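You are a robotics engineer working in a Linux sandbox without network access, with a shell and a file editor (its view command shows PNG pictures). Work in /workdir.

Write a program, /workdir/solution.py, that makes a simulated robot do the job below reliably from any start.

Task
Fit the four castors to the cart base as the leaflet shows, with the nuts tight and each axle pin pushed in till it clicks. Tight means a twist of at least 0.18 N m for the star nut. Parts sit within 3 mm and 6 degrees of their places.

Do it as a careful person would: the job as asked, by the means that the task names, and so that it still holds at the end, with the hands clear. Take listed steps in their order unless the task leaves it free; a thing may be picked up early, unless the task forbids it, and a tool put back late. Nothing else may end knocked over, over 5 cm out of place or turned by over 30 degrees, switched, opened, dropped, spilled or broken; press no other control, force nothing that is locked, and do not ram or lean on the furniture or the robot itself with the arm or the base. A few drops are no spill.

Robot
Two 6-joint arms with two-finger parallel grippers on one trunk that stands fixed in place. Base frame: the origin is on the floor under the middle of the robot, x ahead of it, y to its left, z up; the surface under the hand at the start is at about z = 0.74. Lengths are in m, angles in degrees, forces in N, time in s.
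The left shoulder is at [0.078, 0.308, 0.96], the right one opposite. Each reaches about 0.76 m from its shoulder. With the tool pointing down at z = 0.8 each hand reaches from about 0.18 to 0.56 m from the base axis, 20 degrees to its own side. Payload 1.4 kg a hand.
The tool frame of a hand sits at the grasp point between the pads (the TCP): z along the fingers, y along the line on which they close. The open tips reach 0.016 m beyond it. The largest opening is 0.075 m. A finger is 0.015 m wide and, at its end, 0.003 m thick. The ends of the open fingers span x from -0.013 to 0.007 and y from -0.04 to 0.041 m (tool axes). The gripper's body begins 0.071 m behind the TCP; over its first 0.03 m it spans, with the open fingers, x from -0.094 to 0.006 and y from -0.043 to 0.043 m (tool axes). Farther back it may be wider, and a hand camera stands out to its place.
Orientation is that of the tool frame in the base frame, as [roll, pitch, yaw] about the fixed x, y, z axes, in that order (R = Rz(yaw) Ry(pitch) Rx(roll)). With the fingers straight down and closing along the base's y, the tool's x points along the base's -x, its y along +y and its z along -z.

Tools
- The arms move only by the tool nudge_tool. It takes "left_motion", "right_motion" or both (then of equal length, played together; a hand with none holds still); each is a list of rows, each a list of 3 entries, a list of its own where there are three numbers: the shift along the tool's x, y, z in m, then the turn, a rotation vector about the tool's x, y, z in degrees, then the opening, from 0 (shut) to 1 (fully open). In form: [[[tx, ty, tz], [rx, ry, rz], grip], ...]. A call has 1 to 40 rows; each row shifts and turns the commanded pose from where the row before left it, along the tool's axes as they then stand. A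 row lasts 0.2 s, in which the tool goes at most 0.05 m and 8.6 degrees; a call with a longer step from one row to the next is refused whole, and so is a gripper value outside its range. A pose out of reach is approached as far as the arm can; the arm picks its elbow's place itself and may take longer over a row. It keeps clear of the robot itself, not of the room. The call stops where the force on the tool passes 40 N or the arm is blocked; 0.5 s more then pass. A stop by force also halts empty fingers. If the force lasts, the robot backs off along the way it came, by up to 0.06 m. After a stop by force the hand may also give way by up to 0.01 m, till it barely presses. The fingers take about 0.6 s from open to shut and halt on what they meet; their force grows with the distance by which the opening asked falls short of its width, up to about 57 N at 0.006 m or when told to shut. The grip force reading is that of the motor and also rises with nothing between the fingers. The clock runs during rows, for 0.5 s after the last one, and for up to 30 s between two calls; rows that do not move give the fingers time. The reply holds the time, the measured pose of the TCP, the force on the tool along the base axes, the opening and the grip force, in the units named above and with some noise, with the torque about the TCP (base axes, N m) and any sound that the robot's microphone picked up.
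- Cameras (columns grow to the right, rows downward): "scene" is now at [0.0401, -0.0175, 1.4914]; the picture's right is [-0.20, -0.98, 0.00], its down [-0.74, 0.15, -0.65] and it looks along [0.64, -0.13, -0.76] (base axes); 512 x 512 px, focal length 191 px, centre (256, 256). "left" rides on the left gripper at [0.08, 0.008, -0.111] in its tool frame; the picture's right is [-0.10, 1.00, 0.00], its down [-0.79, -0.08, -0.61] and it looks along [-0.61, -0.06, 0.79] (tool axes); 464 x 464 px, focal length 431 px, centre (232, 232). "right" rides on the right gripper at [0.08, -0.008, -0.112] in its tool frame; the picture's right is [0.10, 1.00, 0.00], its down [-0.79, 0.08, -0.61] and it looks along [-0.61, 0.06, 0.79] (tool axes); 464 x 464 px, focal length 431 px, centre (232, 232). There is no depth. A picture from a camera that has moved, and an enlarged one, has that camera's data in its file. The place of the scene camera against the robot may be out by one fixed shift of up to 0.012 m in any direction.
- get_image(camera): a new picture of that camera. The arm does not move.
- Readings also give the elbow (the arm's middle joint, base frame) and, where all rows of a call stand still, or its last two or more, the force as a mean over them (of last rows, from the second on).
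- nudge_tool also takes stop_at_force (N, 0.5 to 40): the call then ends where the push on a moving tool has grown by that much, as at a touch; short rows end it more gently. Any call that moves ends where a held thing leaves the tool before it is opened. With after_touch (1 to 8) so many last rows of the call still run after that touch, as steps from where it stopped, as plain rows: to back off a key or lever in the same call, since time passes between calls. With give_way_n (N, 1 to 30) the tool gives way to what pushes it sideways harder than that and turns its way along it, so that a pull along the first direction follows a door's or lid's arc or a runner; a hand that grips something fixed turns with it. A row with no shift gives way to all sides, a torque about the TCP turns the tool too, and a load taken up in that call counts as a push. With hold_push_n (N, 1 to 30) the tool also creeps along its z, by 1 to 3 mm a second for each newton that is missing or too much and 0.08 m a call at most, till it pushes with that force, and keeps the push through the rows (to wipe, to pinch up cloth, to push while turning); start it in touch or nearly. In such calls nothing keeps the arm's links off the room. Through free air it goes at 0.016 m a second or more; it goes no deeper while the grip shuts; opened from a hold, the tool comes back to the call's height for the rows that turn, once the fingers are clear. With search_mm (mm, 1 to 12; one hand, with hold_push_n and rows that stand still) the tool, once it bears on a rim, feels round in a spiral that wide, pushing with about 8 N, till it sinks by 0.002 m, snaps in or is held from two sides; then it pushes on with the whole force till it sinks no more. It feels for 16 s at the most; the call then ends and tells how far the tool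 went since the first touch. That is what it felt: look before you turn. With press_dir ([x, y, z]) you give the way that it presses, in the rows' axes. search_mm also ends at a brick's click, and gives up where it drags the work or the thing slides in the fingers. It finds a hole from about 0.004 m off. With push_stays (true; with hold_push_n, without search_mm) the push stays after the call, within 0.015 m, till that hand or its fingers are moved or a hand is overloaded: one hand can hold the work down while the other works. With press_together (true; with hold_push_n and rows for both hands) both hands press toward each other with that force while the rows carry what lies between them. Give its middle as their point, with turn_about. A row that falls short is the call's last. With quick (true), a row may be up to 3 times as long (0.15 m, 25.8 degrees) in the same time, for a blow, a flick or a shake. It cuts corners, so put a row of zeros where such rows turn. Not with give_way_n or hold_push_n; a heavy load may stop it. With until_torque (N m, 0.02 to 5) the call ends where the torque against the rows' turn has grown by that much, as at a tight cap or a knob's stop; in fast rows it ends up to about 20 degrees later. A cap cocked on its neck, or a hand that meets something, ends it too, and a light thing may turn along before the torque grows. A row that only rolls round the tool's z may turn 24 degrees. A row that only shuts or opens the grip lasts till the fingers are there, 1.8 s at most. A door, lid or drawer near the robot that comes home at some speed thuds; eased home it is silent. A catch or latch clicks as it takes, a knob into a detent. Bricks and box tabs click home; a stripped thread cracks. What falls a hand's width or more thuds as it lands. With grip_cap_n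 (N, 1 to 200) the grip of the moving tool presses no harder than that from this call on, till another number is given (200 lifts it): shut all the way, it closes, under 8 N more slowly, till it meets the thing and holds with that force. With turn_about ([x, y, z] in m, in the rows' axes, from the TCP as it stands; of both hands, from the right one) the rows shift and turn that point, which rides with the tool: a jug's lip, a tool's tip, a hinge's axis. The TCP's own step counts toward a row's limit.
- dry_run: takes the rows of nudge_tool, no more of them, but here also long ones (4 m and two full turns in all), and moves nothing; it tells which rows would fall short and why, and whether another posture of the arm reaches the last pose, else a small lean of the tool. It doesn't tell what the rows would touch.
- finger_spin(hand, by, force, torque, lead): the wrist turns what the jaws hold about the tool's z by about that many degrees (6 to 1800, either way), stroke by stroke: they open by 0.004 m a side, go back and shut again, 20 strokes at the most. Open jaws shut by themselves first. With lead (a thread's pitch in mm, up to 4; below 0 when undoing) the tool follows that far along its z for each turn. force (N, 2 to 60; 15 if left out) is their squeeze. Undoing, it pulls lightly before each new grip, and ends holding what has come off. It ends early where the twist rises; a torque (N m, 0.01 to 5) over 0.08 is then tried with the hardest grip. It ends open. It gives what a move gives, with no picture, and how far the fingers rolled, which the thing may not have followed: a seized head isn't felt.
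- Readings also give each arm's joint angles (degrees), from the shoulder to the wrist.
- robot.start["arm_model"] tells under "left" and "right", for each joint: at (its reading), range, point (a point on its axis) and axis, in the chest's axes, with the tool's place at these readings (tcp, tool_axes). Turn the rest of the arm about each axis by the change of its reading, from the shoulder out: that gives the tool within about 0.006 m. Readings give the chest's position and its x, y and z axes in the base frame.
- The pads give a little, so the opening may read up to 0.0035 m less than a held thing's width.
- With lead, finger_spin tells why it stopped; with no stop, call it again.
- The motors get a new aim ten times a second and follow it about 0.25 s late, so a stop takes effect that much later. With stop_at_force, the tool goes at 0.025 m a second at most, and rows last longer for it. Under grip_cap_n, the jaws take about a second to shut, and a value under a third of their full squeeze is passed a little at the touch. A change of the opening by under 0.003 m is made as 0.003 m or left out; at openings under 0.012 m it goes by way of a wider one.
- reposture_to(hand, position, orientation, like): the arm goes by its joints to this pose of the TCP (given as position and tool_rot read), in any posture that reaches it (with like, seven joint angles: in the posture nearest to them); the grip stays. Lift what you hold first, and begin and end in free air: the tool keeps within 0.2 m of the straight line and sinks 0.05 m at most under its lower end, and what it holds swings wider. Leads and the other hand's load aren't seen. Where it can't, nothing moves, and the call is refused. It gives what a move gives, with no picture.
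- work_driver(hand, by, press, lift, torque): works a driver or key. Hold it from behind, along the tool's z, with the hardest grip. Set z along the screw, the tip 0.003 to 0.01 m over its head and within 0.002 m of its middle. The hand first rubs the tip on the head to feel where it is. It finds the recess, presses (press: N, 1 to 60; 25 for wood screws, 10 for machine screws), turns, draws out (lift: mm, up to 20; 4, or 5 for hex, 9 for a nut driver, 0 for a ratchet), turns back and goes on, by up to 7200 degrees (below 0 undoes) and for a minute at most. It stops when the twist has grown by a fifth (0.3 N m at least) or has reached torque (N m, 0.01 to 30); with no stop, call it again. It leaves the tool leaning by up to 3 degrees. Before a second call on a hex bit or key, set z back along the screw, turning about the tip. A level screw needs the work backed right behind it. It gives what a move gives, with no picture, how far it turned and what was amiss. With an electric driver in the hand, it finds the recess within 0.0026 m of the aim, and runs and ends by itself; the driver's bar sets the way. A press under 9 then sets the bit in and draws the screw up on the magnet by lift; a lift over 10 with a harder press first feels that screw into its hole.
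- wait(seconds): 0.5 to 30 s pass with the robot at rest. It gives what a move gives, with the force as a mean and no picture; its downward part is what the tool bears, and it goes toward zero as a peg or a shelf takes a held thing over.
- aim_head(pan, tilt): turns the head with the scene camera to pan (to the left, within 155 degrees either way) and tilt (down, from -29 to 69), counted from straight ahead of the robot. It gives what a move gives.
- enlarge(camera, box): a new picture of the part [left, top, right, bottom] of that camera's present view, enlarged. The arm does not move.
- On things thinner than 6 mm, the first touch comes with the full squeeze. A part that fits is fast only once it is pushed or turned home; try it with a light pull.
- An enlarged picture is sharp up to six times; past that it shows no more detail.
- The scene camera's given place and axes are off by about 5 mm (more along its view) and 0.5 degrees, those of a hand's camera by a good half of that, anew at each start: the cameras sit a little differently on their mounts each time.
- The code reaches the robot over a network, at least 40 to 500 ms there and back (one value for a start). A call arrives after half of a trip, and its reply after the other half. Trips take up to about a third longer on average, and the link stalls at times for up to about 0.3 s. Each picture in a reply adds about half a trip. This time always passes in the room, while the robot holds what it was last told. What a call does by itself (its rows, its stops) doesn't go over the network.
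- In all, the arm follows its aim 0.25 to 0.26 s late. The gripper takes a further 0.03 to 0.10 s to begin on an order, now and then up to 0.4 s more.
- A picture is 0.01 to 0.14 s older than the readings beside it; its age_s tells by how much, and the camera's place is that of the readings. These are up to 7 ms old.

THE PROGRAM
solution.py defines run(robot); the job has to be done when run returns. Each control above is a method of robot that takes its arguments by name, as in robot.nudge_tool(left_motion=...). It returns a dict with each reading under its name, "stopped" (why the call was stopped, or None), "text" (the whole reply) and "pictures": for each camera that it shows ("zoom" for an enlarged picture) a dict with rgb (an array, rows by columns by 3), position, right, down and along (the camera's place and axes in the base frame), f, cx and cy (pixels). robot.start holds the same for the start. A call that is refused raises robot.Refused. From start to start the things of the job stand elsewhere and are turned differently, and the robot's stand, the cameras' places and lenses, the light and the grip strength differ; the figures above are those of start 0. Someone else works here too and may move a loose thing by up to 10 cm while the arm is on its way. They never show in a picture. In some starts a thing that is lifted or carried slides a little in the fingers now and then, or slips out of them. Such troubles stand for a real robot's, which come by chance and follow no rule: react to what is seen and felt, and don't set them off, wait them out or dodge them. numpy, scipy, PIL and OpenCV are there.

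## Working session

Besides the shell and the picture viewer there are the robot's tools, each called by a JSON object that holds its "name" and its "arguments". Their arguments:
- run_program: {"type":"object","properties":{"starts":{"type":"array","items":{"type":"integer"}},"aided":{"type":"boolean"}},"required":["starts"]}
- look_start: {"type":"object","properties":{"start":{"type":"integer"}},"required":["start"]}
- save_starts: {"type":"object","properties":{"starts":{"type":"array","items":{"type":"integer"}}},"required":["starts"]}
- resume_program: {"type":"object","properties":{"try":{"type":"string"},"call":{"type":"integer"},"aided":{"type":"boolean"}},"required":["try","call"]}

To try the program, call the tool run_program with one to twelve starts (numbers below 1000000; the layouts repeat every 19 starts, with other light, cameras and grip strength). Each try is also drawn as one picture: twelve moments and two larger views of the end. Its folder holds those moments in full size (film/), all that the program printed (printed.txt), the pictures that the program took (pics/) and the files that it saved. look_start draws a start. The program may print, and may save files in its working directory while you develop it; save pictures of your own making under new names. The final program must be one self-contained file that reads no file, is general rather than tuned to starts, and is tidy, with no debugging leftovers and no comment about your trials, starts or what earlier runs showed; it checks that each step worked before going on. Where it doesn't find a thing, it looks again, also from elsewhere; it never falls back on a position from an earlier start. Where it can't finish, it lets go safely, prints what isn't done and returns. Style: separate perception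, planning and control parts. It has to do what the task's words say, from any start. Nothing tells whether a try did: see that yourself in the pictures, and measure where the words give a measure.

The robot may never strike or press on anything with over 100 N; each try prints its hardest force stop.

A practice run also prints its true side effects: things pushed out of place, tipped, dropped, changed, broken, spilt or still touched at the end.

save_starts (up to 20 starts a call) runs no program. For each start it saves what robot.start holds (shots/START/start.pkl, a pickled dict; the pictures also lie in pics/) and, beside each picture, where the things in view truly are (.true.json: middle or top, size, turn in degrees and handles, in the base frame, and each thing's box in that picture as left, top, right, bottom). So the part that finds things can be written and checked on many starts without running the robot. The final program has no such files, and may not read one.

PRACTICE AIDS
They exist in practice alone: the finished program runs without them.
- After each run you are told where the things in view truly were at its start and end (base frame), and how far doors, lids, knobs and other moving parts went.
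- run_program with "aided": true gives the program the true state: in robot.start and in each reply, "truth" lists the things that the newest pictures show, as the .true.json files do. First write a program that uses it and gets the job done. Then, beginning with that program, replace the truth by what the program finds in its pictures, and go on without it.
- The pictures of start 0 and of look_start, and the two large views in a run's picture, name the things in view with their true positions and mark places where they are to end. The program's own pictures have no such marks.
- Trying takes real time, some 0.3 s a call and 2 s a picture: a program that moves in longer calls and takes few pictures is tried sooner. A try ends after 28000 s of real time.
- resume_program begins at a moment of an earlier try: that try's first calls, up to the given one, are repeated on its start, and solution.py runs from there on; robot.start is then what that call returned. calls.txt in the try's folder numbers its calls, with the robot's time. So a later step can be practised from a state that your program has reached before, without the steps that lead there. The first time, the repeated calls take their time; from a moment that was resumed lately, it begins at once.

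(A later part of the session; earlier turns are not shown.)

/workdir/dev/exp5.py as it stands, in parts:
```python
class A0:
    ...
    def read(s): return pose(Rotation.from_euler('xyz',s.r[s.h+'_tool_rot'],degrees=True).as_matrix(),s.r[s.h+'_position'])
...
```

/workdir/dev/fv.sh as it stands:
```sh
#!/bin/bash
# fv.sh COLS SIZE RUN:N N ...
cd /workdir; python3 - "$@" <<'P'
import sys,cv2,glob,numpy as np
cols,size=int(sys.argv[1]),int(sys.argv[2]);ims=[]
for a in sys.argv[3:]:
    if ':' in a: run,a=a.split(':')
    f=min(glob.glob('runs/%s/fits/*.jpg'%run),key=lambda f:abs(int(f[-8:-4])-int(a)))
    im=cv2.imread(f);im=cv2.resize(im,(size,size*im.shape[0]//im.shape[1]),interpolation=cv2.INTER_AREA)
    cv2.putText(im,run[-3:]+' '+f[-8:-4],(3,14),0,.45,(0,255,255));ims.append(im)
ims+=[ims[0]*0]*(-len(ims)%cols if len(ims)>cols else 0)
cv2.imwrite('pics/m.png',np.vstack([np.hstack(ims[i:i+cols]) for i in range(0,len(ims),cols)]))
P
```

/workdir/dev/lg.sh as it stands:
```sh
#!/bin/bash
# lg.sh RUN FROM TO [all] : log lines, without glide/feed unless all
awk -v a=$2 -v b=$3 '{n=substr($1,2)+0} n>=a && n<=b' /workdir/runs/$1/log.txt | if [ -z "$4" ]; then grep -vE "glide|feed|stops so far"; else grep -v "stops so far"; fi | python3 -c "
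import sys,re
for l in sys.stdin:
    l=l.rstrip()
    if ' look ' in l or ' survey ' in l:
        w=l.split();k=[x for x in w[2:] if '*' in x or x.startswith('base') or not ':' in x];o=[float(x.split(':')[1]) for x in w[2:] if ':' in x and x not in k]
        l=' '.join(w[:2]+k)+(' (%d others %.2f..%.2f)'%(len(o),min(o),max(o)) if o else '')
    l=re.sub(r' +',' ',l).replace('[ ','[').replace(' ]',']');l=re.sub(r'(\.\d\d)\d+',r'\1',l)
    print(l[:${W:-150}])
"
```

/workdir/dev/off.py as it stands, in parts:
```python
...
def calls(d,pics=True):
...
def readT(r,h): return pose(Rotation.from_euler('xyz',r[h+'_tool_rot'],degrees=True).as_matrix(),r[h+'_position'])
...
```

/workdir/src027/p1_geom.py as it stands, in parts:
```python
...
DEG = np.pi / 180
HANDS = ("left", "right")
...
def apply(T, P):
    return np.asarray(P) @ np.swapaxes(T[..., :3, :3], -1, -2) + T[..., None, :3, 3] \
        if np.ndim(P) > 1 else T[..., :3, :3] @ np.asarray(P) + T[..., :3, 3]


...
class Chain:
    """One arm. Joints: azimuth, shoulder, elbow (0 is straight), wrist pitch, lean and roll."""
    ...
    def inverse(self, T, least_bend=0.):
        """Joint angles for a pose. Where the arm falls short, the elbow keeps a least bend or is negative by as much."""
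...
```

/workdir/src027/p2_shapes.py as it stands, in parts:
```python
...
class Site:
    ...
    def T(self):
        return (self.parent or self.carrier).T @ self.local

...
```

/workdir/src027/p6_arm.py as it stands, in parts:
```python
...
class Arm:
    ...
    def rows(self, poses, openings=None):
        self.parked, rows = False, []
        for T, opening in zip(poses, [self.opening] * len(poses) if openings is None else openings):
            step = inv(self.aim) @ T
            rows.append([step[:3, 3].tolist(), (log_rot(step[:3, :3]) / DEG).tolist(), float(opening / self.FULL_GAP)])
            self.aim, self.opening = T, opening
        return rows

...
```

```bash
cd /workdir && grep -c "robot's body" runs/02[1-7]_*/log.txt | grep -v ":0"; grep -h "out of reach" runs/02[1-7]_*/log.txt | sed 's/.*(row [0-9]*: //; s/; short.*//' | sort | uniq -c; sed -n 60,144p src/p1_geom.py; cat > dev/t44.py <<'E'
exec(open('/workdir/dev/off.py').read())
C=calls('027_start125',False);ch=Chain(C[0][2],'right')
for n in (1544,1546,1547,1552,1553):
    r=C[n][2];T=readT(r,'right');print(n,r['right_position'],r['right_tool_rot'],r['right_joint angles'],r['right_elbow'],'wrist',apply(T,-ch.TCP-(0,0,ch.WRIST)),'flange',apply(T,-ch.TCP))
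print(C[1546][2]['text'][-400:])
E
python3 dev/t44.py; W=170 dev/lg.sh 027_start125 1600 1665 | head -30
```

```text
runs/024_start112/log.txt:1
runs/027_start125/log.txt:18
runs/027_start127/log.txt:1
runs/027_start130/log.txt:5
runs/027_start131/log.txt:2
      2 joint 3 at its end (1 is at the shoulder)
      1 joint 4 at its end (1 is at the shoulder)
      5 the arm can't take that pose from this posture
      1 the arm is stretched
     27 the arm would meet the robot's body
    """T shifted by d[:3] and turned about its own origin by d[3:], both in the outer axes."""
    return pose(exp_rot(d[3:]) @ T[:3, :3], T[:3, 3] + d[:3])


def difference(A, B):
    """The d for which moved(B, d) is A."""
    return np.r_[A[:3, 3] - B[:3, 3], log_rot(A[:3, :3] @ B[:3, :3].T)]


def line(start, end):
    """Eight even steps from one pose to another."""
    return np.array([moved(start, s * difference(end, start)) for s in np.linspace(.125, 1, 8)])


def wrap(angle, period=2 * np.pi):
    return (angle + period / 2) % period - period / 2


def heading(v):
    return np.arctan2(v[..., 1], v[..., 0])


def hanging(yaw=0., tilt=0., lean=0.):
    """Tool axes with the fingers down, tilted away from the camera's side and leant sideways."""
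    return turn("z", yaw) @ turn("y", np.pi - tilt) @ turn("x", lean)


# ---------------------------------------------------------------- kinematics

class Chain:
    """One arm. Joints: azimuth, shoulder, elbow (0 is straight), wrist pitch, lean and roll."""
    HUB, UPPER, FORE, WRIST = .02, .264, .25225, .074
    TCP = np.array([.044, 0, .1663])
    LOW = np.array([-100, -80, 0, -74.2, -88, -118]) * DEG
    HIGH = np.array([100, 110, 161, 101.8, 88, 118]) * DEG

    def __init__(self, start, hand):
        points = np.array(start["arm_model"][hand]["point"]) + np.round(start["chest position"], 3)
        self.root = np.array([points[0, 0], points[0, 1], points[1, 2]])

    def forward(self, q):
        q = np.moveaxis(q, -1, 0)
        a = np.cumsum(q[1:4], 0)
        links = np.array([self.UPPER, self.FORE, self.WRIST])
        r, z = self.HUB + np.tensordot(links, np.sin(a), 1), np.tensordot(links, np.cos(a), 1)
        R = turn("z", q[0]) @ turn("y", a[2]) @ turn("x", q[4]) @ turn("z", q[5])
        return pose(R, self.root + np.stack([r * np.cos(q[0]), r * np.sin(q[0]), z], -1) + R @ self.TCP)

    def inverse(self, T, least_bend=0.):
        """Joint angles for a pose. Where the arm falls short, the elbow keeps a least bend or is negative by as much."""
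        R = T[..., :3, :3]
        W = T[..., :3, 3] - R @ self.TCP - self.root
        azimuth = heading(W)
        M = turn("z", -azimuth) @ R
        pitch = np.arctan2(M[..., 0, 2], M[..., 2, 2]) % (2 * np.pi)
        r = np.hypot(W[..., 0], W[..., 1]) - self.HUB - self.WRIST * np.sin(pitch)
        z = W[..., 2] - self.WRIST * np.cos(pitch)
        c = (r * r + z * z - self.UPPER ** 2 - self.FORE ** 2) / (2 * self.UPPER * self.FORE)
        elbow = np.arccos(np.clip(c, -1, np.cos(least_bend)))
        shoulder = np.arctan2(r, z) - np.arctan2(self.FORE * np.sin(elbow), self.UPPER + self.FORE * np.cos(elbow))
        return np.stack([azimuth, shoulder, elbow - np.maximum(c - 1, 0) * (not least_bend), pitch - shoulder - elbow,
                         np.arcsin(np.clip(-M[..., 1, 2], -1, 1)), np.arctan2(M[..., 1, 0], M[..., 1, 1])], -1)

    def jacobian(self, q):
        T = self.forward(np.r_[q[None], q + 1e-6 * np.eye(6)])
        return np.array([difference(t, T[0]) for t in T[1:]]).T / 1e-6

    def slack(self, q):
        """Distance to the nearest joint limit; the elbow counts as straight well before it is."""
        room = np.minimum(q - self.LOW, self.HIGH - q)
        room[..., 2] -= 14 * DEG
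        return room.min(-1)

    def between(self, A, B, s):
        """Poses on the way from A to B: the wrist swings round the root, the height changes evenly."""
        ends = []
        for T in (A, B):
            q = self.inverse(T)
            W = T[:3, 3] - T[:3, :3] @ self.TCP - self.root
            ends.append([q[0], q[1:4].sum(), q[4], q[5], np.hypot(*W[:2]), T[2, 3]])
        azimuth, pitch, lean, roll, r, z = (np.outer(1 - s, ends[0]) + np.outer(s, ends[1])).T
        R = turn("z", azimuth) @ turn("y", pitch) @ turn("x", lean) @ turn("z", roll)
        p = self.root + np.stack([r * np.cos(azimuth), r * np.sin(azimuth), z], -1) + R @ self.TCP
        p[:, 2] = z
        return pose(R, p)
1544 [0.2635, 0.1191, 0.8483] [166.3, 39.3, 169.0] [71.9, 32.2, 0.0, 98.4, 26.9, 125.6, 70.6] [0.1101, -0.147, 1.1829] wrist [0.14 0.08 1.06] flange [0.19 0.09 1.  ]
1546 [0.2643, 0.1194, 0.842] [165.9, 39.4, 168.7] [71.8, 32.7, 0.0, 99.2, 25.2, 125.5, 70.6] [0.111, -0.1451, 1.1823] wrist [0.14 0.08 1.05] flange [0.19 0.09 0.99]
1547 [0.2643, 0.1193, 0.8419] [165.9, 39.3, 168.7] [71.8, 32.7, 0.0, 99.2, 25.2, 125.5, 70.6] [0.111, -0.1451, 1.1823] wrist [0.14 0.08 1.05] flange [0.19 0.09 0.99]
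1552 [0.2627, 0.1187, 0.8425] [166.5, 39.3, 169.1] [71.9, 32.8, 0.0, 98.9, 26.1, 125.5, 70.8] [0.1099, -0.145, 1.1819] wrist [0.14 0.09 1.05] flange [0.19 0.09 1.  ]
1553 [0.2627, 0.1186, 0.8426] [166.5, 39.3, 169.1] [71.9, 32.8, 0.0, 98.9, 26.1, 125.5, 70.8] [0.1099, -0.145, 1.1819] wrist [0.14 0.09 1.05] flange [0.19 0.09 1.  ]
99.2, 25.2, 125.5, 70.6]
right_elbow: [0.111, -0.1451, 1.1823]
right hand out of reach, approached as far as the arm can: row 2 (row 2: the arm would meet the robot's body; short by 0.01 m and 0.0 degrees)
right joints allow a turn about the tool's z of: [40.0, 0.0]
chest position: [0.0001, -0.0001, 0.9598]
chest axes: [[1.0, 0.0, 0.0], [0.0, 1.0, 0.0], [0.0, 0.0, 1.0]]
head pan, tilt: [0.0, 56.0]
[1600] look pin*:0.58 (11 others 0.10..0.83)
[1612] look base:0.85 pin*:0.65 (12 others 0.12..0.85)
[1612] pick pin [0.43 -0.05 0.78] (-1, 1) start 0.2 total 1.0 right grip 4 20 0
[1615] look base:0.85 pin*:0.67 (8 others 0.52..0.85)
[1615] hover change [-0.11 -0.42 0.21 0.07 -0.09 -0.31]
[1620] look base:0.87 pin*:0.64 (10 others 0.18..0.91)
[1624] gripped pin gap 12.5 short -0.7
[1626] look pin*:0.68 (11 others 0.14..0.90)
[1626] held pin 0.68 gap 12.5 vs grip [-0.39 0.03 -0.63 -0.02 0. -0.04]
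[1626] drop pin 0.7 0 [0.33 0.13]
[1628] look base*:0.81 (9 others 0.39..0.85)
[1634] look pin*:0.62 base:0.72 (5 others 0.36..0.82)
[1638] look pin*:0.61 base:0.73 (7 others 0.21..0.78)
[1638] gate pin aim 0.2 [-29.3 0.24 1.22] 0.5 true-belief [201.6 -255.1 -1.3]
[1639] push 16.4 left 16.7 [-0. 0.49 0.05 0.19 0.06 0.1]
[1640] push 13.4 left 15.5 [0. -0.01 -0.87 0.01 0.26 0.14]
[1641] push 10.4 left 10.9 [0. -0.3 0.24 0.11 0.34 -0.03]
[1643] push 2.2 left 6.3 [-0. 0.41 -0.58 0.12 0.45 -0.62]
[1644] push -6.8 left 1.5 [-0. 0.19 -0.24 0.29 0.11 -0.16]
[1645] push -15.8 left -1.5 [-0. 0.03 -0. -0.14 0.82 -0.11]
[1647] look base*:0.71 (8 others 0.29..0.77)
[1647] entered pin left -0.2 [-9.84 0.29 -0.38] 0.6 true-belief [182.1 -255.2 0.4]
[1650] look base:0.76 (10 others 0.28..0.82)
[1650] placed pin 0.74 [-9.96 0.49 -0.54] 1.1
[1654] look base*:0.61 (9 others 0.07..0.77)
[1659] look base:0.66 (8 others 0.24..0.78)
[1663] HEARD None ['heard: snap']
[1663] squeezed gap 45.4 True
```

```bash
cd /workdir && cat > dev/t44.py <<'E'
exec(open('/workdir/dev/off.py').read())
for run in ('027_start125','027_start127','027_start130','027_start131','024_start112'):
    C=calls(run,False);chs={h:Chain(C[0][2],h) for h in HANDS};rows=[]
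    for n,c in enumerate(C):
        r=c[2]
        if c[0]!='nudge_tool': continue
        for h in HANDS:
            if h+'_motion' not in c[1]: continue
            ch=chs[h];T=readT(r,h);q=ch.inverse(T);el=np.array(r[h+'_elbow']);wr=apply(T,-ch.TCP)
            a=q[1]+q[2];w0=el+ch.FORE*np.array([np.sin(a)*np.cos(q[0]),np.sin(a)*np.sin(q[0]),np.cos(a)])
            pts=np.r_[np.linspace(el,w0,12),np.linspace(w0,wr,5)];d=np.hypot(*pts[:,:2].T);k=d.argmin()
            rows.append((d[k],n,h,k,pts[k],"robot's body" in r['text'],q/DEG,T[:3,3]))
    rows.sort(key=lambda r:r[0])
    print(run)
    for r in [r for r in rows if r[5]][:5]+[r for r in rows if not r[5]][:2]: print('  %.3f'%r[0],*r[1:])
    del C
E
python3 dev/t44.py; cat /tmp/h?.log
```

```text
027_start125
  0.149 1552 right 5 [ 0.14 -0.05  1.13] True [71.95 32.77 85.13 39.83 35.59 70.78] [0.26 0.12 0.84]
  0.149 1553 right 5 [ 0.14 -0.05  1.13] True [71.95 32.74 85.15 39.83 35.59 70.77] [0.26 0.12 0.84]
  0.150 1558 right 5 [ 0.14 -0.05  1.13] True [71.98 32.93 84.98 39.74 35.52 70.53] [0.26 0.12 0.84]
  0.150 1589 right 5 [ 0.14 -0.05  1.13] True [71.99 33.15 84.77 40.31 35.22 70.26] [0.26 0.12 0.84]
  0.150 1582 right 5 [ 0.14 -0.05  1.13] True [71.97 33.12 84.83 40.32 35.21 70.2 ] [0.26 0.12 0.84]
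  0.150 1550 right 5 [ 0.14 -0.05  1.13] False [71.91 32.63 85.26 40.11 35.51 70.7 ] [0.26 0.12 0.84]
  0.150 1556 right 5 [ 0.14 -0.05  1.13] False [71.93 32.74 85.   40.26 35.56 70.47] [0.26 0.12 0.84]
027_start127
  0.194 2220 right 4 [ 0.17 -0.09  1.13] True [61.86 33.39 88.78 30.31 19.96 47.87] [0.3  0.1  0.82]
  0.153 2519 right 6 [ 0.14 -0.05  1.13] False [71.17 26.47 90.64 44.69 22.2  55.67] [0.22 0.08 0.84]
  0.154 2521 right 6 [ 0.15 -0.05  1.12] False [71.12 27.95 91.71 42.45 22.28 55.92] [0.22 0.08 0.83]
027_start130
  0.135 1297 right 3 [ 0.13 -0.04  1.09] True [ 74.96  49.75  81.3   38.11  54.78 -99.26] [0.33 0.09 0.83]
  0.135 1295 right 3 [ 0.13 -0.04  1.09] True [ 74.95  49.75  81.3   38.09  54.77 -99.28] [0.33 0.09 0.83]
  0.135 1178 right 3 [ 0.13 -0.04  1.09] True [ 75.13  49.52  81.67  36.79  55.14 -99.67] [0.33 0.09 0.84]
  0.136 1330 right 3 [ 0.13 -0.03  1.08] True [ 74.96  50.32  80.93  37.37  54.58 -99.22] [0.33 0.09 0.83]
  0.136 1243 right 3 [ 0.13 -0.04  1.09] True [ 74.94  49.79  81.89  36.88  55.08 -99.23] [0.33 0.09 0.83]
  0.134 1223 right 3 [ 0.13 -0.03  1.09] False [ 75.27  49.84  80.3   39.06  55.58 -98.45] [0.33 0.09 0.84]
  0.134 1224 right 3 [ 0.13 -0.04  1.09] False [ 75.21  49.71  81.21  38.03  55.51 -99.02] [0.33 0.09 0.84]
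027_start131
  0.148 1571 right 5 [ 0.14 -0.05  1.13] True [72.29 32.37 85.79 37.06 34.32 64.88] [0.26 0.12 0.84]
  0.149 1572 right 5 [ 0.14 -0.05  1.13] True [72.24 32.35 85.85 36.95 34.31 64.88] [0.26 0.12 0.84]
  0.148 1569 right 5 [ 0.14 -0.05  1.13] False [72.3  31.55 84.93 39.15 34.29 64.76] [0.26 0.12 0.85]
  0.148 1574 right 5 [ 0.14 -0.05  1.14] False [72.18 30.81 83.93 42.34 34.22 64.66] [0.26 0.12 0.86]
024_start112
  0.204 865 left 15 [0.17 0.1  1.01] True [-59.57  -2.1  132.    25.53 -32.65 -51.75] [0.25 0.09 0.84]
  0.184 320 right 4 [ 0.17 -0.07  1.15] False [64.22 34.31 75.63 57.34 13.16 60.01] [0.25 0.09 0.85]
  0.185 322 right 3 [ 0.16 -0.09  1.15] False [64.07 35.2  76.77 54.74 12.73 59.94] [0.25 0.1  0.84]
```

```bash
cd /workdir && W=150 dev/lg.sh 027_start130 715 1135 | grep -vE "stroke|  end| end |wrench|hover change|HEARD stopped in row.*torque" | head -120
```

```text
[719] look base:0.80 nut*:0.60 (3 others 0.33..0.80)
[719] nut height 0.0 seen [0.23 -0.4 0.13]
[719] ===== nut (-1, -1) [0.34 -0.05]
[719] pick nut [0.5 -0.44 0.75] (-1, -1) start 2.9 total 3.6 right grip 5 35 0
[723] adopt nut 1 1 [0.4 0.47 0.4 0.33 0. 0. 0.]
[723] look nut*:0.00 (1 others 0.39..0.39)
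[723] TROUBLE the nut is no longer where it was
[729] adopt nut 1 1 [0.39 0.4 0.3 0.2 0.17 0.06 0.]
[729] survey base:0.77 lost ['nut'] (20 others 0.38..0.87)
[731] adopt nut 1 0 [0.47 0.45 0.43 0.42 0.4 0.32 0.02]
[731] look nut*:0.56 (1 others 0.31..0.31)
[731] pick nut [0.64 -0.33 0.76] (-1, -1) start 0.7 total 1.4 right grip 5 35 0
[734] look nut*:0.63 (2 others 0.55..0.75)
[739] look nut*:0.64 (2 others 0.53..0.79)
[743] gripped nut gap 23.8 short -1.4
[745] look nut*:0.49 (2 others 0.58..0.74)
[745] held nut 0.49 gap 23.8 vs grip [-0.89 0.07 -1.14 -0.06 -0.56 0.04]
[745] drop nut 0.0 0 [0.34 -0.05]
[748] look base*:0.78 (11 others 0.27..0.91)
[753] look nut*:0.56 base:0.76 (11 others 0.45..0.92)
[757] look nut*:0.58 base:0.81 (11 others 0.48..0.91)
[757] gate nut aim 0.0 [0.82 -0.09 12.81] 0.2 true-belief [155.9 1.5 -11.6]
[778] look nut*:0.62 base:0.80 (10 others 0.47..0.90)
[778] entered nut left 0.3 [-0.68 -0.55 6.65] 0.4 true-belief [157.3 1.9 -5.4]
[781] look base:0.77 (12 others 0.48..0.90)
[781] placed nut 0.73 [-0.32 -0.21 6.46] 0.6
[781] arc 3.1 right 15 [-220. -400.]
[784] look base*:0.69 (5 others 0.60..0.87)
[785] look base:0.70 nut*:0.75 (4 others 0.59..0.87)
[785] nut height 6.5 seen [-0.13 -0.33 6.64]
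[790] look base:0.73 (5 others 0.58..0.90)
[803] look base:0.63 nut*:0.69 (4 others 0.62..0.91)
[803] nut height 5.4 seen [0.05 -0.09 5.61]
[816] look nut*:0.67 (4 others 0.62..0.91)
[816] nut height 4.0 seen [0.04 -0.11 4.1]
[829] look nut*:0.68 (3 others 0.61..0.80)
[829] nut height 2.6 seen [0.08 -0.07 2.55]
[844] look nut*:0.65 (3 others 0.62..0.81)
[844] nut height 1.1 seen [0.04 -0.1 1.08]
[859] look nut*:0.65 (4 others 0.60..0.90)
[859] nut height 0.5 seen [0.1 -0.07 0.68]
[859] ===== nut (-1, 1) [0.34 0.08]
[862] adopt nut 1 0 [0.53 0.53 0.43 0.39 0.24 0.32 0.02]
[862] look nut*:0.53 (1 others 0.46..0.46)
[862] grab nut [0.5 -0.44 0.75] 4.9 ('right', 42, 0.02) [2.04 0. 6.5 0.]
[864] adopt nut 1 0 [0.66 0.66 0.52 0.24 0.23]
[864] look nut*:0.67
[869] look nut*:0.61
[873] gripped nut gap 27.2 short 0.3
[875] look nut*:0.68
[875] held nut 0.68 gap 27.2 vs grip [-9.61 0.01 6.53 -0.45 -91.02 0.4]
[875] drop nut 7.3 0 [0.34 0.08]
[878] look base*:0.80 (5 others 0.63..0.87)
[883] look nut*:0.62 base:0.77 (3 others 0.55..0.86)
[887] look nut*:0.59 base:0.81 (2 others 0.56..0.89)
[887] gate nut aim 0.0 [1.76 2.86 16.27] 0.9 true-belief [153.5 -1.5 -15.1]
[893] look nut*:0.51 base:0.74 (2 others 0.56..0.88)
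[893] entered nut left 1.4 [0.78 0.12 7.78] 0.4 true-belief [154.5 1.2 -6.6]
[896] look base:0.80 (5 others 0.52..0.87)
[896] placed nut 0.51 [-0.84 0.46 5.69] 2.2
[896] arc 3.1 left 15 [-300. -480.]
[900] look base*:0.61 (7 others 0.17..0.84)
[901] look base:0.62 nut*:0.65 (6 others 0.27..0.84)
[901] nut height 5.7 seen [-0.66 -0.21 -4.33]
[906] look base:0.66 (6 others 0.27..0.88)
[919] look base:0.70 nut*:0.50 (3 others 0.28..0.82)
[919] nut height 0.0 seen [0.27 -0.51 -5.4]
[932] look base:0.72 nut*:0.50 (3 others 0.27..0.83)
[932] nut height 0.0 seen [0.33 -0.53 -5.25]
[946] look base:0.69 nut*:0.51 (3 others 0.30..0.84)
[946] nut height 0.0 seen [0.45 -0.61 -5.17]
[960] look base:0.69 nut*:0.50 (3 others 0.35..0.83)
[960] nut height 0.0 seen [0.34 -0.54 -5.21]
[973] look base:0.59 nut*:0.28 (2 others 0.37..0.83)
[976] look base:0.64 nut*:0.65 (6 others 0.33..0.81)
[976] TROUBLE the nut was not in sight
[976] arc 3.1 left 15 [-300. -480.]
[978] look base*:0.65 (7 others 0.32..0.81)
[979] look base:0.66 nut*:0.65 (6 others 0.33..0.82)
[979] nut height -4.7 seen [0.78 -0.65 -4.96]
[984] look base:0.62 (6 others 0.28..0.85)
[998] look base:0.60 nut*:0.35 (3 others 0.35..0.84)
[998] nut height 0.0 seen [0.76 -0.76 -4.21]
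[1013] look base:0.53 nut*:0.34 (3 others 0.40..0.81)
[1016] look base:0.59 nut*:0.58 (6 others 0.33..0.80)
[1016] TROUBLE the nut was not in sight
[1016] arc 3.1 left 15 [-300. -480.]
[1018] look base*:0.60 (7 others 0.34..0.79)
[1019] look base:0.60 nut*:0.59 (6 others 0.36..0.81)
[1019] nut height -4.1 seen [1.07 -0.79 -4.41]
[1024] look base:0.55 (6 others 0.27..0.85)
[1038] look base:0.54 nut*:0.45 (3 others 0.39..0.82)
[1038] nut height 0.0 seen [0.8 -0.73 -3.81]
[1053] look base:0.49 nut*:0.43 (2 others 0.38..0.83)
[1053] nut height 0.0 seen [0.99 -0.91 -4.16]
[1067] look base:0.49 nut*:0.40 (2 others 0.40..0.84)
[1067] nut height 0.0 seen [0.92 -0.82 -4.15]
[1082] look base:0.49 nut*:0.30 (3 others 0.37..0.80)
[1085] look base:0.51 nut*:0.39 (6 others 0.33..0.69)
[1085] TROUBLE the nut was not in sight
[1085] arc 3.1 left 15 [-300. -480.]
[1087] look base*:0.54 (7 others 0.34..0.75)
[1088] look base:0.50 nut*:0.58 (6 others 0.35..0.66)
[1088] nut height -4.3 seen [1.15 -0.83 -4.37]
[1093] look base:0.44 (6 others 0.33..0.80)
[1106] look base:0.48 nut*:0.13 (2 others 0.38..0.80)
[1109] look base:0.49 nut*:0.18 (6 others 0.34..0.72)
[1109] TROUBLE the nut does not sit in its place
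[1115] adopt nut 1 0 [0.4 0.22 0.4 0.21 0.09 0.06 0.]
[1115] survey base:0.77 lost [] (21 others 0.41..0.87)
[1117] adopt nut 1 0 [0.54 0.56 0.26 0.2 0.]
[1117] look base:0.54 nut*:0.76 (7 others 0.09..0.83)
[1117] pick nut [0.32 -0.03 0.8] (-1, 1) start 3.1 total 10.1 right grip 7 50 2
[1120] adopt nut 1 1 [0.39 0.44 0.47]
[1120] look base:0.84 nut*:0.00 (11 others 0.47..0.87)
[1120] TROUBLE the nut is no longer where it was
[1125] adopt nut 1 0 [0.42 0.39 0.22 0.21 -0.03 0.06 0.]
[1125] survey base:0.77 lost [] (21 others 0.42..0.87)
[1127] adopt nut 1 0 [0.55 0.35 0.39 0.23 -0.08]
[1127] look base:0.36 nut*:0.64 (4 others 0.49..0.70)
```

```bash
cd /workdir && dev/fv.sh 4 330 027_start130:723 862 864 875 896 901 1109 1117; cat /tmp/h?.log
```

```text
(no output)
```

View /workdir/pics/m.png

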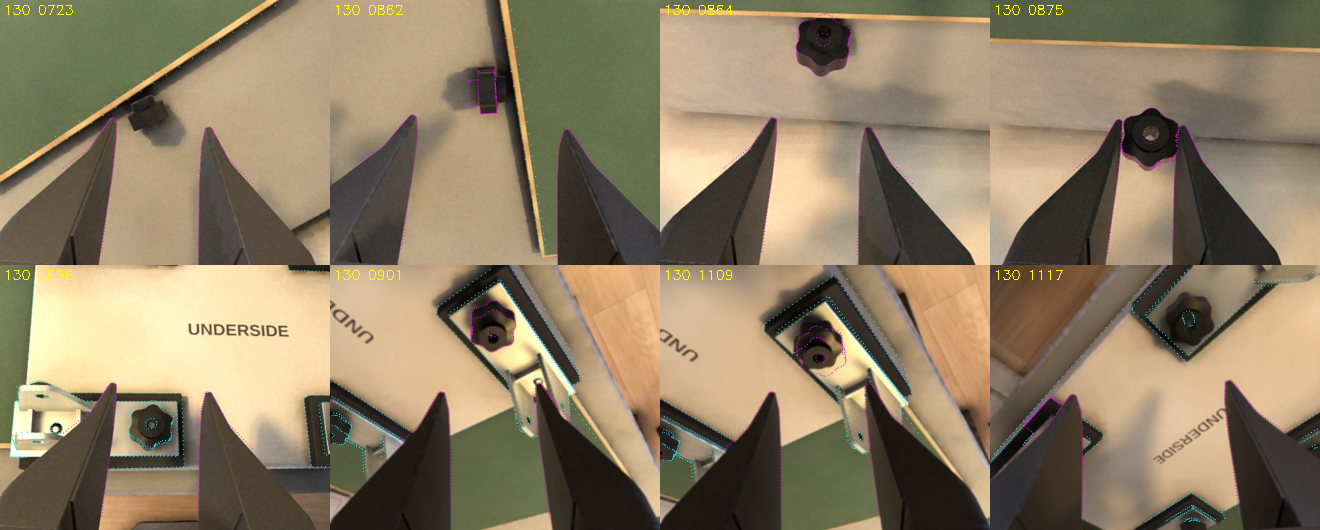

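```bash
cd /workdir && grep -E "=====|TROUBLE" runs/027_start127/log.txt | cut -c1-70 | tr '\n' ';'; echo; W=130 dev/lg.sh 027_start127 47 840 | grep -E "pick|grab|stretch|entered|drop|dragged|base " | grep -v look | head -70
```

```text
[47] ===== pad (1, -1) [ 0.51 -0.1 ];[117] ===== pad (1, 1) [0.5  0.09];[671] ===== pad (-1, -1) [ 0.35 -0.11];[726] ===== pad (-1, 1) [0.35 0.09];[832] ===== fork (1, -1) [ 0.5  -0.11];[953] ===== fork (1, 1) [0.5  0.09];[1059] ===== fork (-1, -1) [ 0.35 -0.11];[1189] ===== fork (-1, 1) [0.35 0.09];[1203] TROUBLE the fingers did not get hold of the fork;[1464] ===== nut (1, -1) [ 0.5  -0.08];[1582] ===== nut (1, 1) [0.5  0.06];[1736] ===== nut (-1, -1) [ 0.35 -0.07];[1845] TROUBLE the nut was not in sight;[1871] ===== nut (-1, 1) [0.34 0.05];[1892] TROUBLE the base is no longer where it was;[2043] ===== wheel (1, -1) [ 0.51 -0.11];[2086] ===== wheel (1, 1) [0.46 0.14];[2132] ===== wheel (-1, -1) [ 0.36 -0.14];[2177] ===== wheel (-1, 1) [0.31 0.11];[2231] ===== pin (1, -1) [ 0.52 -0.11];[2321] ===== pin (1, 1) [0.44 0.14];[2329] TROUBLE things look different from near by;[2418] ===== pin (-1, -1) [ 0.37 -0.14];[2503] ===== pin (-1, 1) [0.29 0.11];
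[47] dragged [3.11 0.29 0.66 -0.02 -0.02 0.14]
[47] base [0.43 -0.01] 0.34 goal [0.43 -0.01] 0.29
[47] pick pad [0.4 0.36 0.75] (1, -1) start 0.0 total 6.2 left grip 2 10 1
[61] drop pad 6.1 1 [0.43 -0.01]
[76] pick pad [0.43 -0.01 0.78] (1, -1) start 0.0 total 0.1 right grip 2 10 0
[91] drop pad 0.1 0 [0.5 -0.11]
[114] entered pad left -0.7 [0.13 0.71 -0.68] 0.1 true-belief [-0.4 -1.1 1.6]
[117] pick pad [0.48 0.35 0.75] (1, 1) start 0.0 total 0.2 left grip 2 10 0
[132] drop pad 0.1 0 [0.5 0.09]
[165] entered pad left 23.4 [-1.73 -0.78 23.36] 0.4 true-belief [1. -2. 0.8]
[184] entered pad left 23.5 [-0.63 0.79 23.5] 0.9 true-belief [0.6 -2.1 0.7]
[218] entered pad left 23.4 [-1.45 -0.52 23.4] 0.5 true-belief [1.2 -2.2 0.8]
[237] entered pad left 23.5 [-0.82 0.59 23.48] 1.1 true-belief [1.4 -1.9 0.7]
[273] entered pad left 23.3 [-2.46 -2.84 23.3] 0.3 true-belief [1. -2.3 0.8]
[293] entered pad left 23.4 [-0.81 -0.09 23.39] 0.9 true-belief [0.7 -1.9 0.8]
[295] drop pad 6.1 54 [0.45 0.34]
[309] pick pad [0.45 0.34 0.75] (1, 1) start 0.0 total 0.1 left grip 2 10 0
[322] drop pad 0.1 0 [0.5 0.09]
[353] entered pad left 22.7 [-1.85 -1.7 22.71] 0.3 true-belief [1.3 -2.1 1.5]
[372] entered pad left 22.7 [-1.15 -0.74 22.72] 0.4 true-belief [1.3 -1.8 1.5]
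[406] entered pad left 25.6 [-2.31 -2.18 25.64] 0.3 true-belief [0.7 -2.5 1.6]
[427] entered pad left 22.9 [-1.49 -0.29 22.92] 0.5 true-belief [1.6 -1.3 1.3]
[467] entered pad left 23.4 [-1.46 0.11 23.44] 1.1 true-belief [0.7 -2.1 0.8]
[486] entered pad left 23.2 [-2.06 -0.62 23.19] 0.9 true-belief [1.2 -1.7 1.]
[488] drop pad 6.1 54 [0.45 0.34]
[502] pick pad [0.45 0.34 0.75] (1, 1) start 0.0 total 0.1 left grip 2 10 0
[515] drop pad 0.1 0 [0.5 0.09]
[547] entered pad left 22.8 [-0.76 0.96 22.83] 1.0 true-belief [2. -2.1 1.4]
[566] entered pad left 22.7 [-1.65 -0.64 22.69] 0.5 true-belief [0.4 -1.3 1.6]
[605] entered pad left 23.3 [-1.97 -0.87 23.33] 0.4 true-belief [-0. -2.8 0.9]
[624] entered pad left 23.3 [-0.59 1.62 23.27] 1.0 true-belief [0.5 -2.2 1.]
[658] entered pad left 22.7 [-0.62 1.58 22.73] 1.0 true-belief [0.5 -2.2 1.5]
[668] entered pad left 0.0 [-0.97 0.11 0.03] 0.2 true-belief [0.1 -0.8 1.2]
[671] pick pad [0.56 0.35 0.75] (-1, -1) start 0.2 total 0.5 left grip 2 10 0
[685] drop pad 0.3 0 [0.35 -0.11]
[723] entered pad left -0.1 [-0.84 -0.15 -0.12] 0.1 true-belief [-1.9 1.2 0.9]
[752] pick pad [0.57 0.35 0.75] (-1, 1) start 0.4 total 0.6 left grip 8 10 0
[754] pick pad [0.59 0.37 0.75] (-1, 1) start 4.8 total 11.5 left grip 17 40 44
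[767] drop pad 6.0 45 [0.52 0.34]
[787] pick pad [0.51 0.34 0.75] (-1, 1) start 0.0 total 0.0 left grip 2 10 0
[800] drop pad 0.0 0 [0.35 0.09]
[824] entered pad left -0.3 [-0.9 -0.39 -0.3] 0.2 true-belief [0.9 1. 2.5]
[832] pick fork [0.39 0.21 0.77] (1, -1) start 0.0 total 6.3 left grip 2 0 29
```

```bash
cd /workdir && W=130 dev/lg.sh 027_start127 1720 1905 | grep -vE "hover change" | head -90
```

```text
[1727] stroke 0 gap 25.8 [1.31 -0.55 2.22 -0.14 -0.2 -0.06]
[1728] HEARD stopped in row 4 (left hand): the torque grew by the amount asked; the commanded pose is now the measured one ['stopp
[1728] end False turned 11 twist -0.12 u6 0.00 [2.7 0.84 2.6 0.14 -0.3 0.]
[1729] wrench 0.22 u [0. -0.44 0.9 -1.17 0.17 2.79]
[1730] wrench 0.53 u [-0.03 -0.79 1.6 -1.97 0.21 4.41]
[1731] wrench 0.54 u [-0.01 -0.93 1.85 -2.24 0.31 4.85]
[1732] wrench 0.56 u [0.02 -0.91 1.89 -2.23 0.34 4.76]
[1736] look base:0.58 nut*:0.59 (3 others 0.52..0.82)
[1736] nut height 0.0 seen [0.63 -1.15 -0.82]
[1736] ===== nut (-1, -1) [0.35 -0.07]
[1736] pick nut [0.45 -0.27 0.75] (-1, -1) start 0.8 total 1.1 right grip 3 15 0
[1740] adopt nut 1 0 [0.52 0.35 0.32 0.11 0.1 0.]
[1740] look base:0.18 nut*:0.52 (8 others 0.01..0.76)
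[1745] look nut*:0.55 (5 others 0.32..0.63)
[1749] gripped nut gap 27.5 short 0.4
[1751] look nut*:0.61 base:0.57 (9 others 0.42..0.82)
[1751] held nut 0.61 gap 27.5 vs grip [0.1 0.04 -0.08 0. -0.7 -0.]
[1751] drop nut 0.0 0 [0.35 -0.08]
[1754] look base*:0.70 (11 others 0.27..0.87)
[1759] look nut*:0.70 base:0.66 (9 others 0.07..0.87)
[1763] look nut*:0.70 base:0.69 (8 others 0.54..0.85)
[1763] gate nut aim 0.0 [0.43 0.65 14.08] 0.3 true-belief [154.6 0.5 -12.9]
[1769] look nut*:0.68 base:0.73 (8 others 0.43..0.88)
[1769] entered nut left -0.7 [0.37 0.4 5.73] 0.3 true-belief [154.7 0.8 -4.6]
[1772] look base:0.77 (10 others 0.36..0.87)
[1772] placed nut 0.74 [-0. 0.08 6.27] 0.3
[1772] arc 3.1 left 15 [-310. -490.]
[1776] look base*:0.71 (11 others 0.31..0.83)
[1777] look base:0.71 nut*:0.69 (10 others 0.31..0.83)
[1777] nut height 6.3 seen [-0.12 0.11 6.53]
[1782] look base:0.79 (11 others 0.32..0.89)
[1789] stroke 0 gap 25.8 [0.04 -0.74 -0.37 -0.08 -0.05 -0.02]
[1790] end True turned 179 twist 0.01 u6 1.78 [2.07 1.57 -0.7 -0.1 -0.69 -0.]
[1794] stroke 1 gap 23.8 [0.34 0.06 0.22 0.25 0.04 0.25]
[1795] end True turned 179 twist 0.03 u6 1.70 [0.29 -1.07 -0.33 -0.26 -0.57 -0.]
[1798] look base:0.79 nut*:0.72 (10 others 0.17..0.89)
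[1798] nut height 5.4 seen [-0.03 -0.01 5.3]
[1799] stroke 2 gap 23.8 [1.42 0.75 0.78 0.01 0.04 0.29]
[1800] end True turned 179 twist 0.04 u6 1.73 [1.01 -0.81 0.6 -0.46 -0.37 0.]
[1804] stroke 3 gap 23.8 [1.52 0.94 0.19 0.23 -0.01 0.22]
[1805] end True turned 179 twist 0.06 u6 1.45 [0.81 -1.11 0.23 -0.22 -0.55 -0.]
[1809] stroke 4 gap 23.8 [0.53 -0.46 -1.81 0.08 -0.03 0.29]
[1810] end True turned 179 twist 0.03 u6 1.86 [1. -0.5 -1.87 -0.23 -0.56 -0.]
[1813] look base:0.81 nut*:0.72 (9 others 0.32..0.89)
[1813] nut height 3.9 seen [-0.03 -0. 3.84]
[1814] stroke 5 gap 23.8 [2.02 0.46 -0.78 0.06 -0.04 0.16]
[1815] end True turned 179 twist 0.02 u6 1.75 [2.1 -0.49 -0.93 -0.26 -0.58 -0.]
[1819] stroke 6 gap 23.8 [1.52 -0.25 -1.28 0.06 -0.04 0.16]
[1820] end True turned 179 twist 0.06 u6 1.49 [1.88 -0.27 -1.52 -0.03 -0.63 -0.]
[1824] stroke 7 gap 23.8 [-0.08 0.04 -0.91 0.17 0.24 0.23]
[1825] end True turned 179 twist 0.05 u6 1.34 [3.07 3.04 -1.55 0.98 -0.97 0.]
[1828] look base:0.80 nut*:0.71 (9 others 0.30..0.85)
[1828] nut height 2.4 seen [-0.04 0.02 2.36]
[1829] stroke 8 gap 23.8 [0.76 -0.21 -0.45 0.14 0.06 0.38]
[1830] end True turned 179 twist 0.06 u6 1.70 [2.3 0.49 -0.63 0.29 -0.85 -0.]
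[1834] stroke 9 gap 23.8 [0.45 -0.6 -1.46 0.06 0.13 0.28]
[1835] end True turned 179 twist 0.01 u6 1.63 [0.99 -0.2 -1.72 0.23 -0.92 -0.]
[1838] stroke 10 gap 24.8 [1.96 -2. -0.13 -0.24 -0.24 -0.03]
[1839] end True turned 179 twist 0.03 u6 2.29 [-3.84 -10.39 0.03 -2.26 0.63 0.02]
[1842] look base:0.10 nut*:0.19 (8 others 0.00..0.22)
[1845] look base:0.21 nut*:0.62 (10 others 0.00..0.19)
[1845] TROUBLE the nut was not in sight
[1845] arc 3.1 right 15 [-220. -400.]
[1849] look base*:0.01 (5 others 0.10..0.60)
[1850] look base:0.06 nut*:0.61 (4 others 0.07..0.16)
[1850] nut height -1.6 seen [-0.02 -0.73 -0.28]
[1855] look base:0.06 (5 others 0.16..0.62)
[1859] stroke 0 gap 27.2 [-0.42 1.15 -0.59 0.27 0.3 0.06]
[1860] HEARD stopped in row 24 (right hand): the torque grew by the amount asked; the commanded pose is now the measured one ['sto
[1860] end False turned 171 twist -0.05 u6 0.00 [2.5 -0.2 -0.07 0.57 -0.69 0.]
[1861] wrench 0.19 u [0.02 0.2 -0.34 0.77 0.15 2.39]
[1862] wrench 0.26 u [-0.04 0.35 -0.55 1.01 0.15 2.66]
[1863] wrench 0.3 u [-0.07 0.42 -0.68 1.19 0.02 3.04]
[1864] wrench 0.39 u [-0.02 0.48 -0.81 1.35 -0.12 3.28]
[1865] wrench 0.36 u [-0.17 0.45 -0.73 1.19 -0.38 3.1]
[1866] wrench 0.37 u [-0.27 0.6 -0.92 1.42 -0.51 3.53]
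[1867] wrench 0.46 u [-0.14 0.46 -0.72 1.12 -0.48 3.6]
[1871] look base:0.08 nut*:0.63 (9 others 0.05..0.70)
[1871] nut height 0.0 seen [-0.58 -0.82 0.19]
[1871] ===== nut (-1, 1) [0.34 0.05]
[1871] pick nut [0.75 -0.35 0.75] (-1, 1) start 3.3 total 10.3 right grip 7 50 0
[1874] look (1 others 0.68..0.68)
[1876] look nut*:0.63 (3 others 0.43..0.66)
[1876] pick nut [0.75 -0.35 0.75] (-1, 1) start 3.0 total 10.0 right grip 7 50 0
[1878] look (1 others 0.76..0.76)
[1883] look (2 others 0.29..0.61)
[1887] gripped nut gap 26.5 short -2.3
[1889] look nut*:0.47
[1889] held nut 0.47 gap 26.5 vs grip [-2.07 -0.06 -1.21 0.05 -0.15 -0.06]
[1889] drop nut 6.0 0 [0.34 0.05]
```

```bash
cd /workdir && ls && wc -l src/*.py && cat /tmp/h1.log /tmp/h2.log; ps aux | grep harvest | head; ls runs/027_start1*/re 2>/dev/null | head -50
```

```text
__pycache__
build.sh
dev
first
mont.py
pics
runs
shots
solution.py
src
src018
src019
src021
src023
src024
src025
src026
src027
src_c3
start0
surv
   144 src/p1_geom.py
   258 src/p2_shapes.py
   376 src/p3_vision.py
   454 src/p4_world.py
   462 src/p5_plan.py
   185 src/p6_arm.py
   549 src/p7_job.py
  2428 total
027_start126 diverged 896 1081 1083
027_start126 38 35 310 s
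027_start130 20 18 105 s
027_start122 6 4 23 s
027_start124 15 13 39 s
027_start128 17 15 57 s
027_start132 3 1 2 s
027_start133 diverged 1103 1352 1359
027_start133 63 59 267 s
027_start127 13 10 63 s
027_start123 9 7 36 s
027_start125 8 6 30 s
027_start129 4 2 9 s
027_start131 3 1 3 s
agent     6337  0.0  0.0   4320  2640 ?        S    00:41   0:00 grep harvest
runs/027_start122/re:
pre_0576.pkl
pre_0581.pkl
pre_0626.pkl
pre_0885.pkl

runs/027_start123/re:
pre_0273.pkl
pre_1099.pkl
pre_1218.pkl
pre_1261.pkl
pre_1411.pkl
pre_1487.pkl
pre_1496.pkl

runs/027_start124/re:
pre_0198.pkl
pre_0230.pkl
pre_0232.pkl
pre_0851.pkl
pre_0856.pkl
pre_0859.pkl
pre_0864.pkl
pre_0866.pkl
pre_0868.pkl
pre_0870.pkl
pre_0872.pkl
pre_0877.pkl
pre_1034.pkl

runs/027_start125/re:
pre_0487.pkl
pre_0492.pkl
pre_0769.pkl
pre_0774.pkl
pre_1236.pkl
pre_1246.pkl

runs/027_start126/re:
pre_0699.pkl
pre_0735.pkl
pre_0737.pkl
pre_0742.pkl
pre_0747.pkl
pre_0857.pkl
pre_0899.pkl
pre_0901.pkl
pre_0906.pkl
pre_0927.pkl
pre_0930.pkl
```

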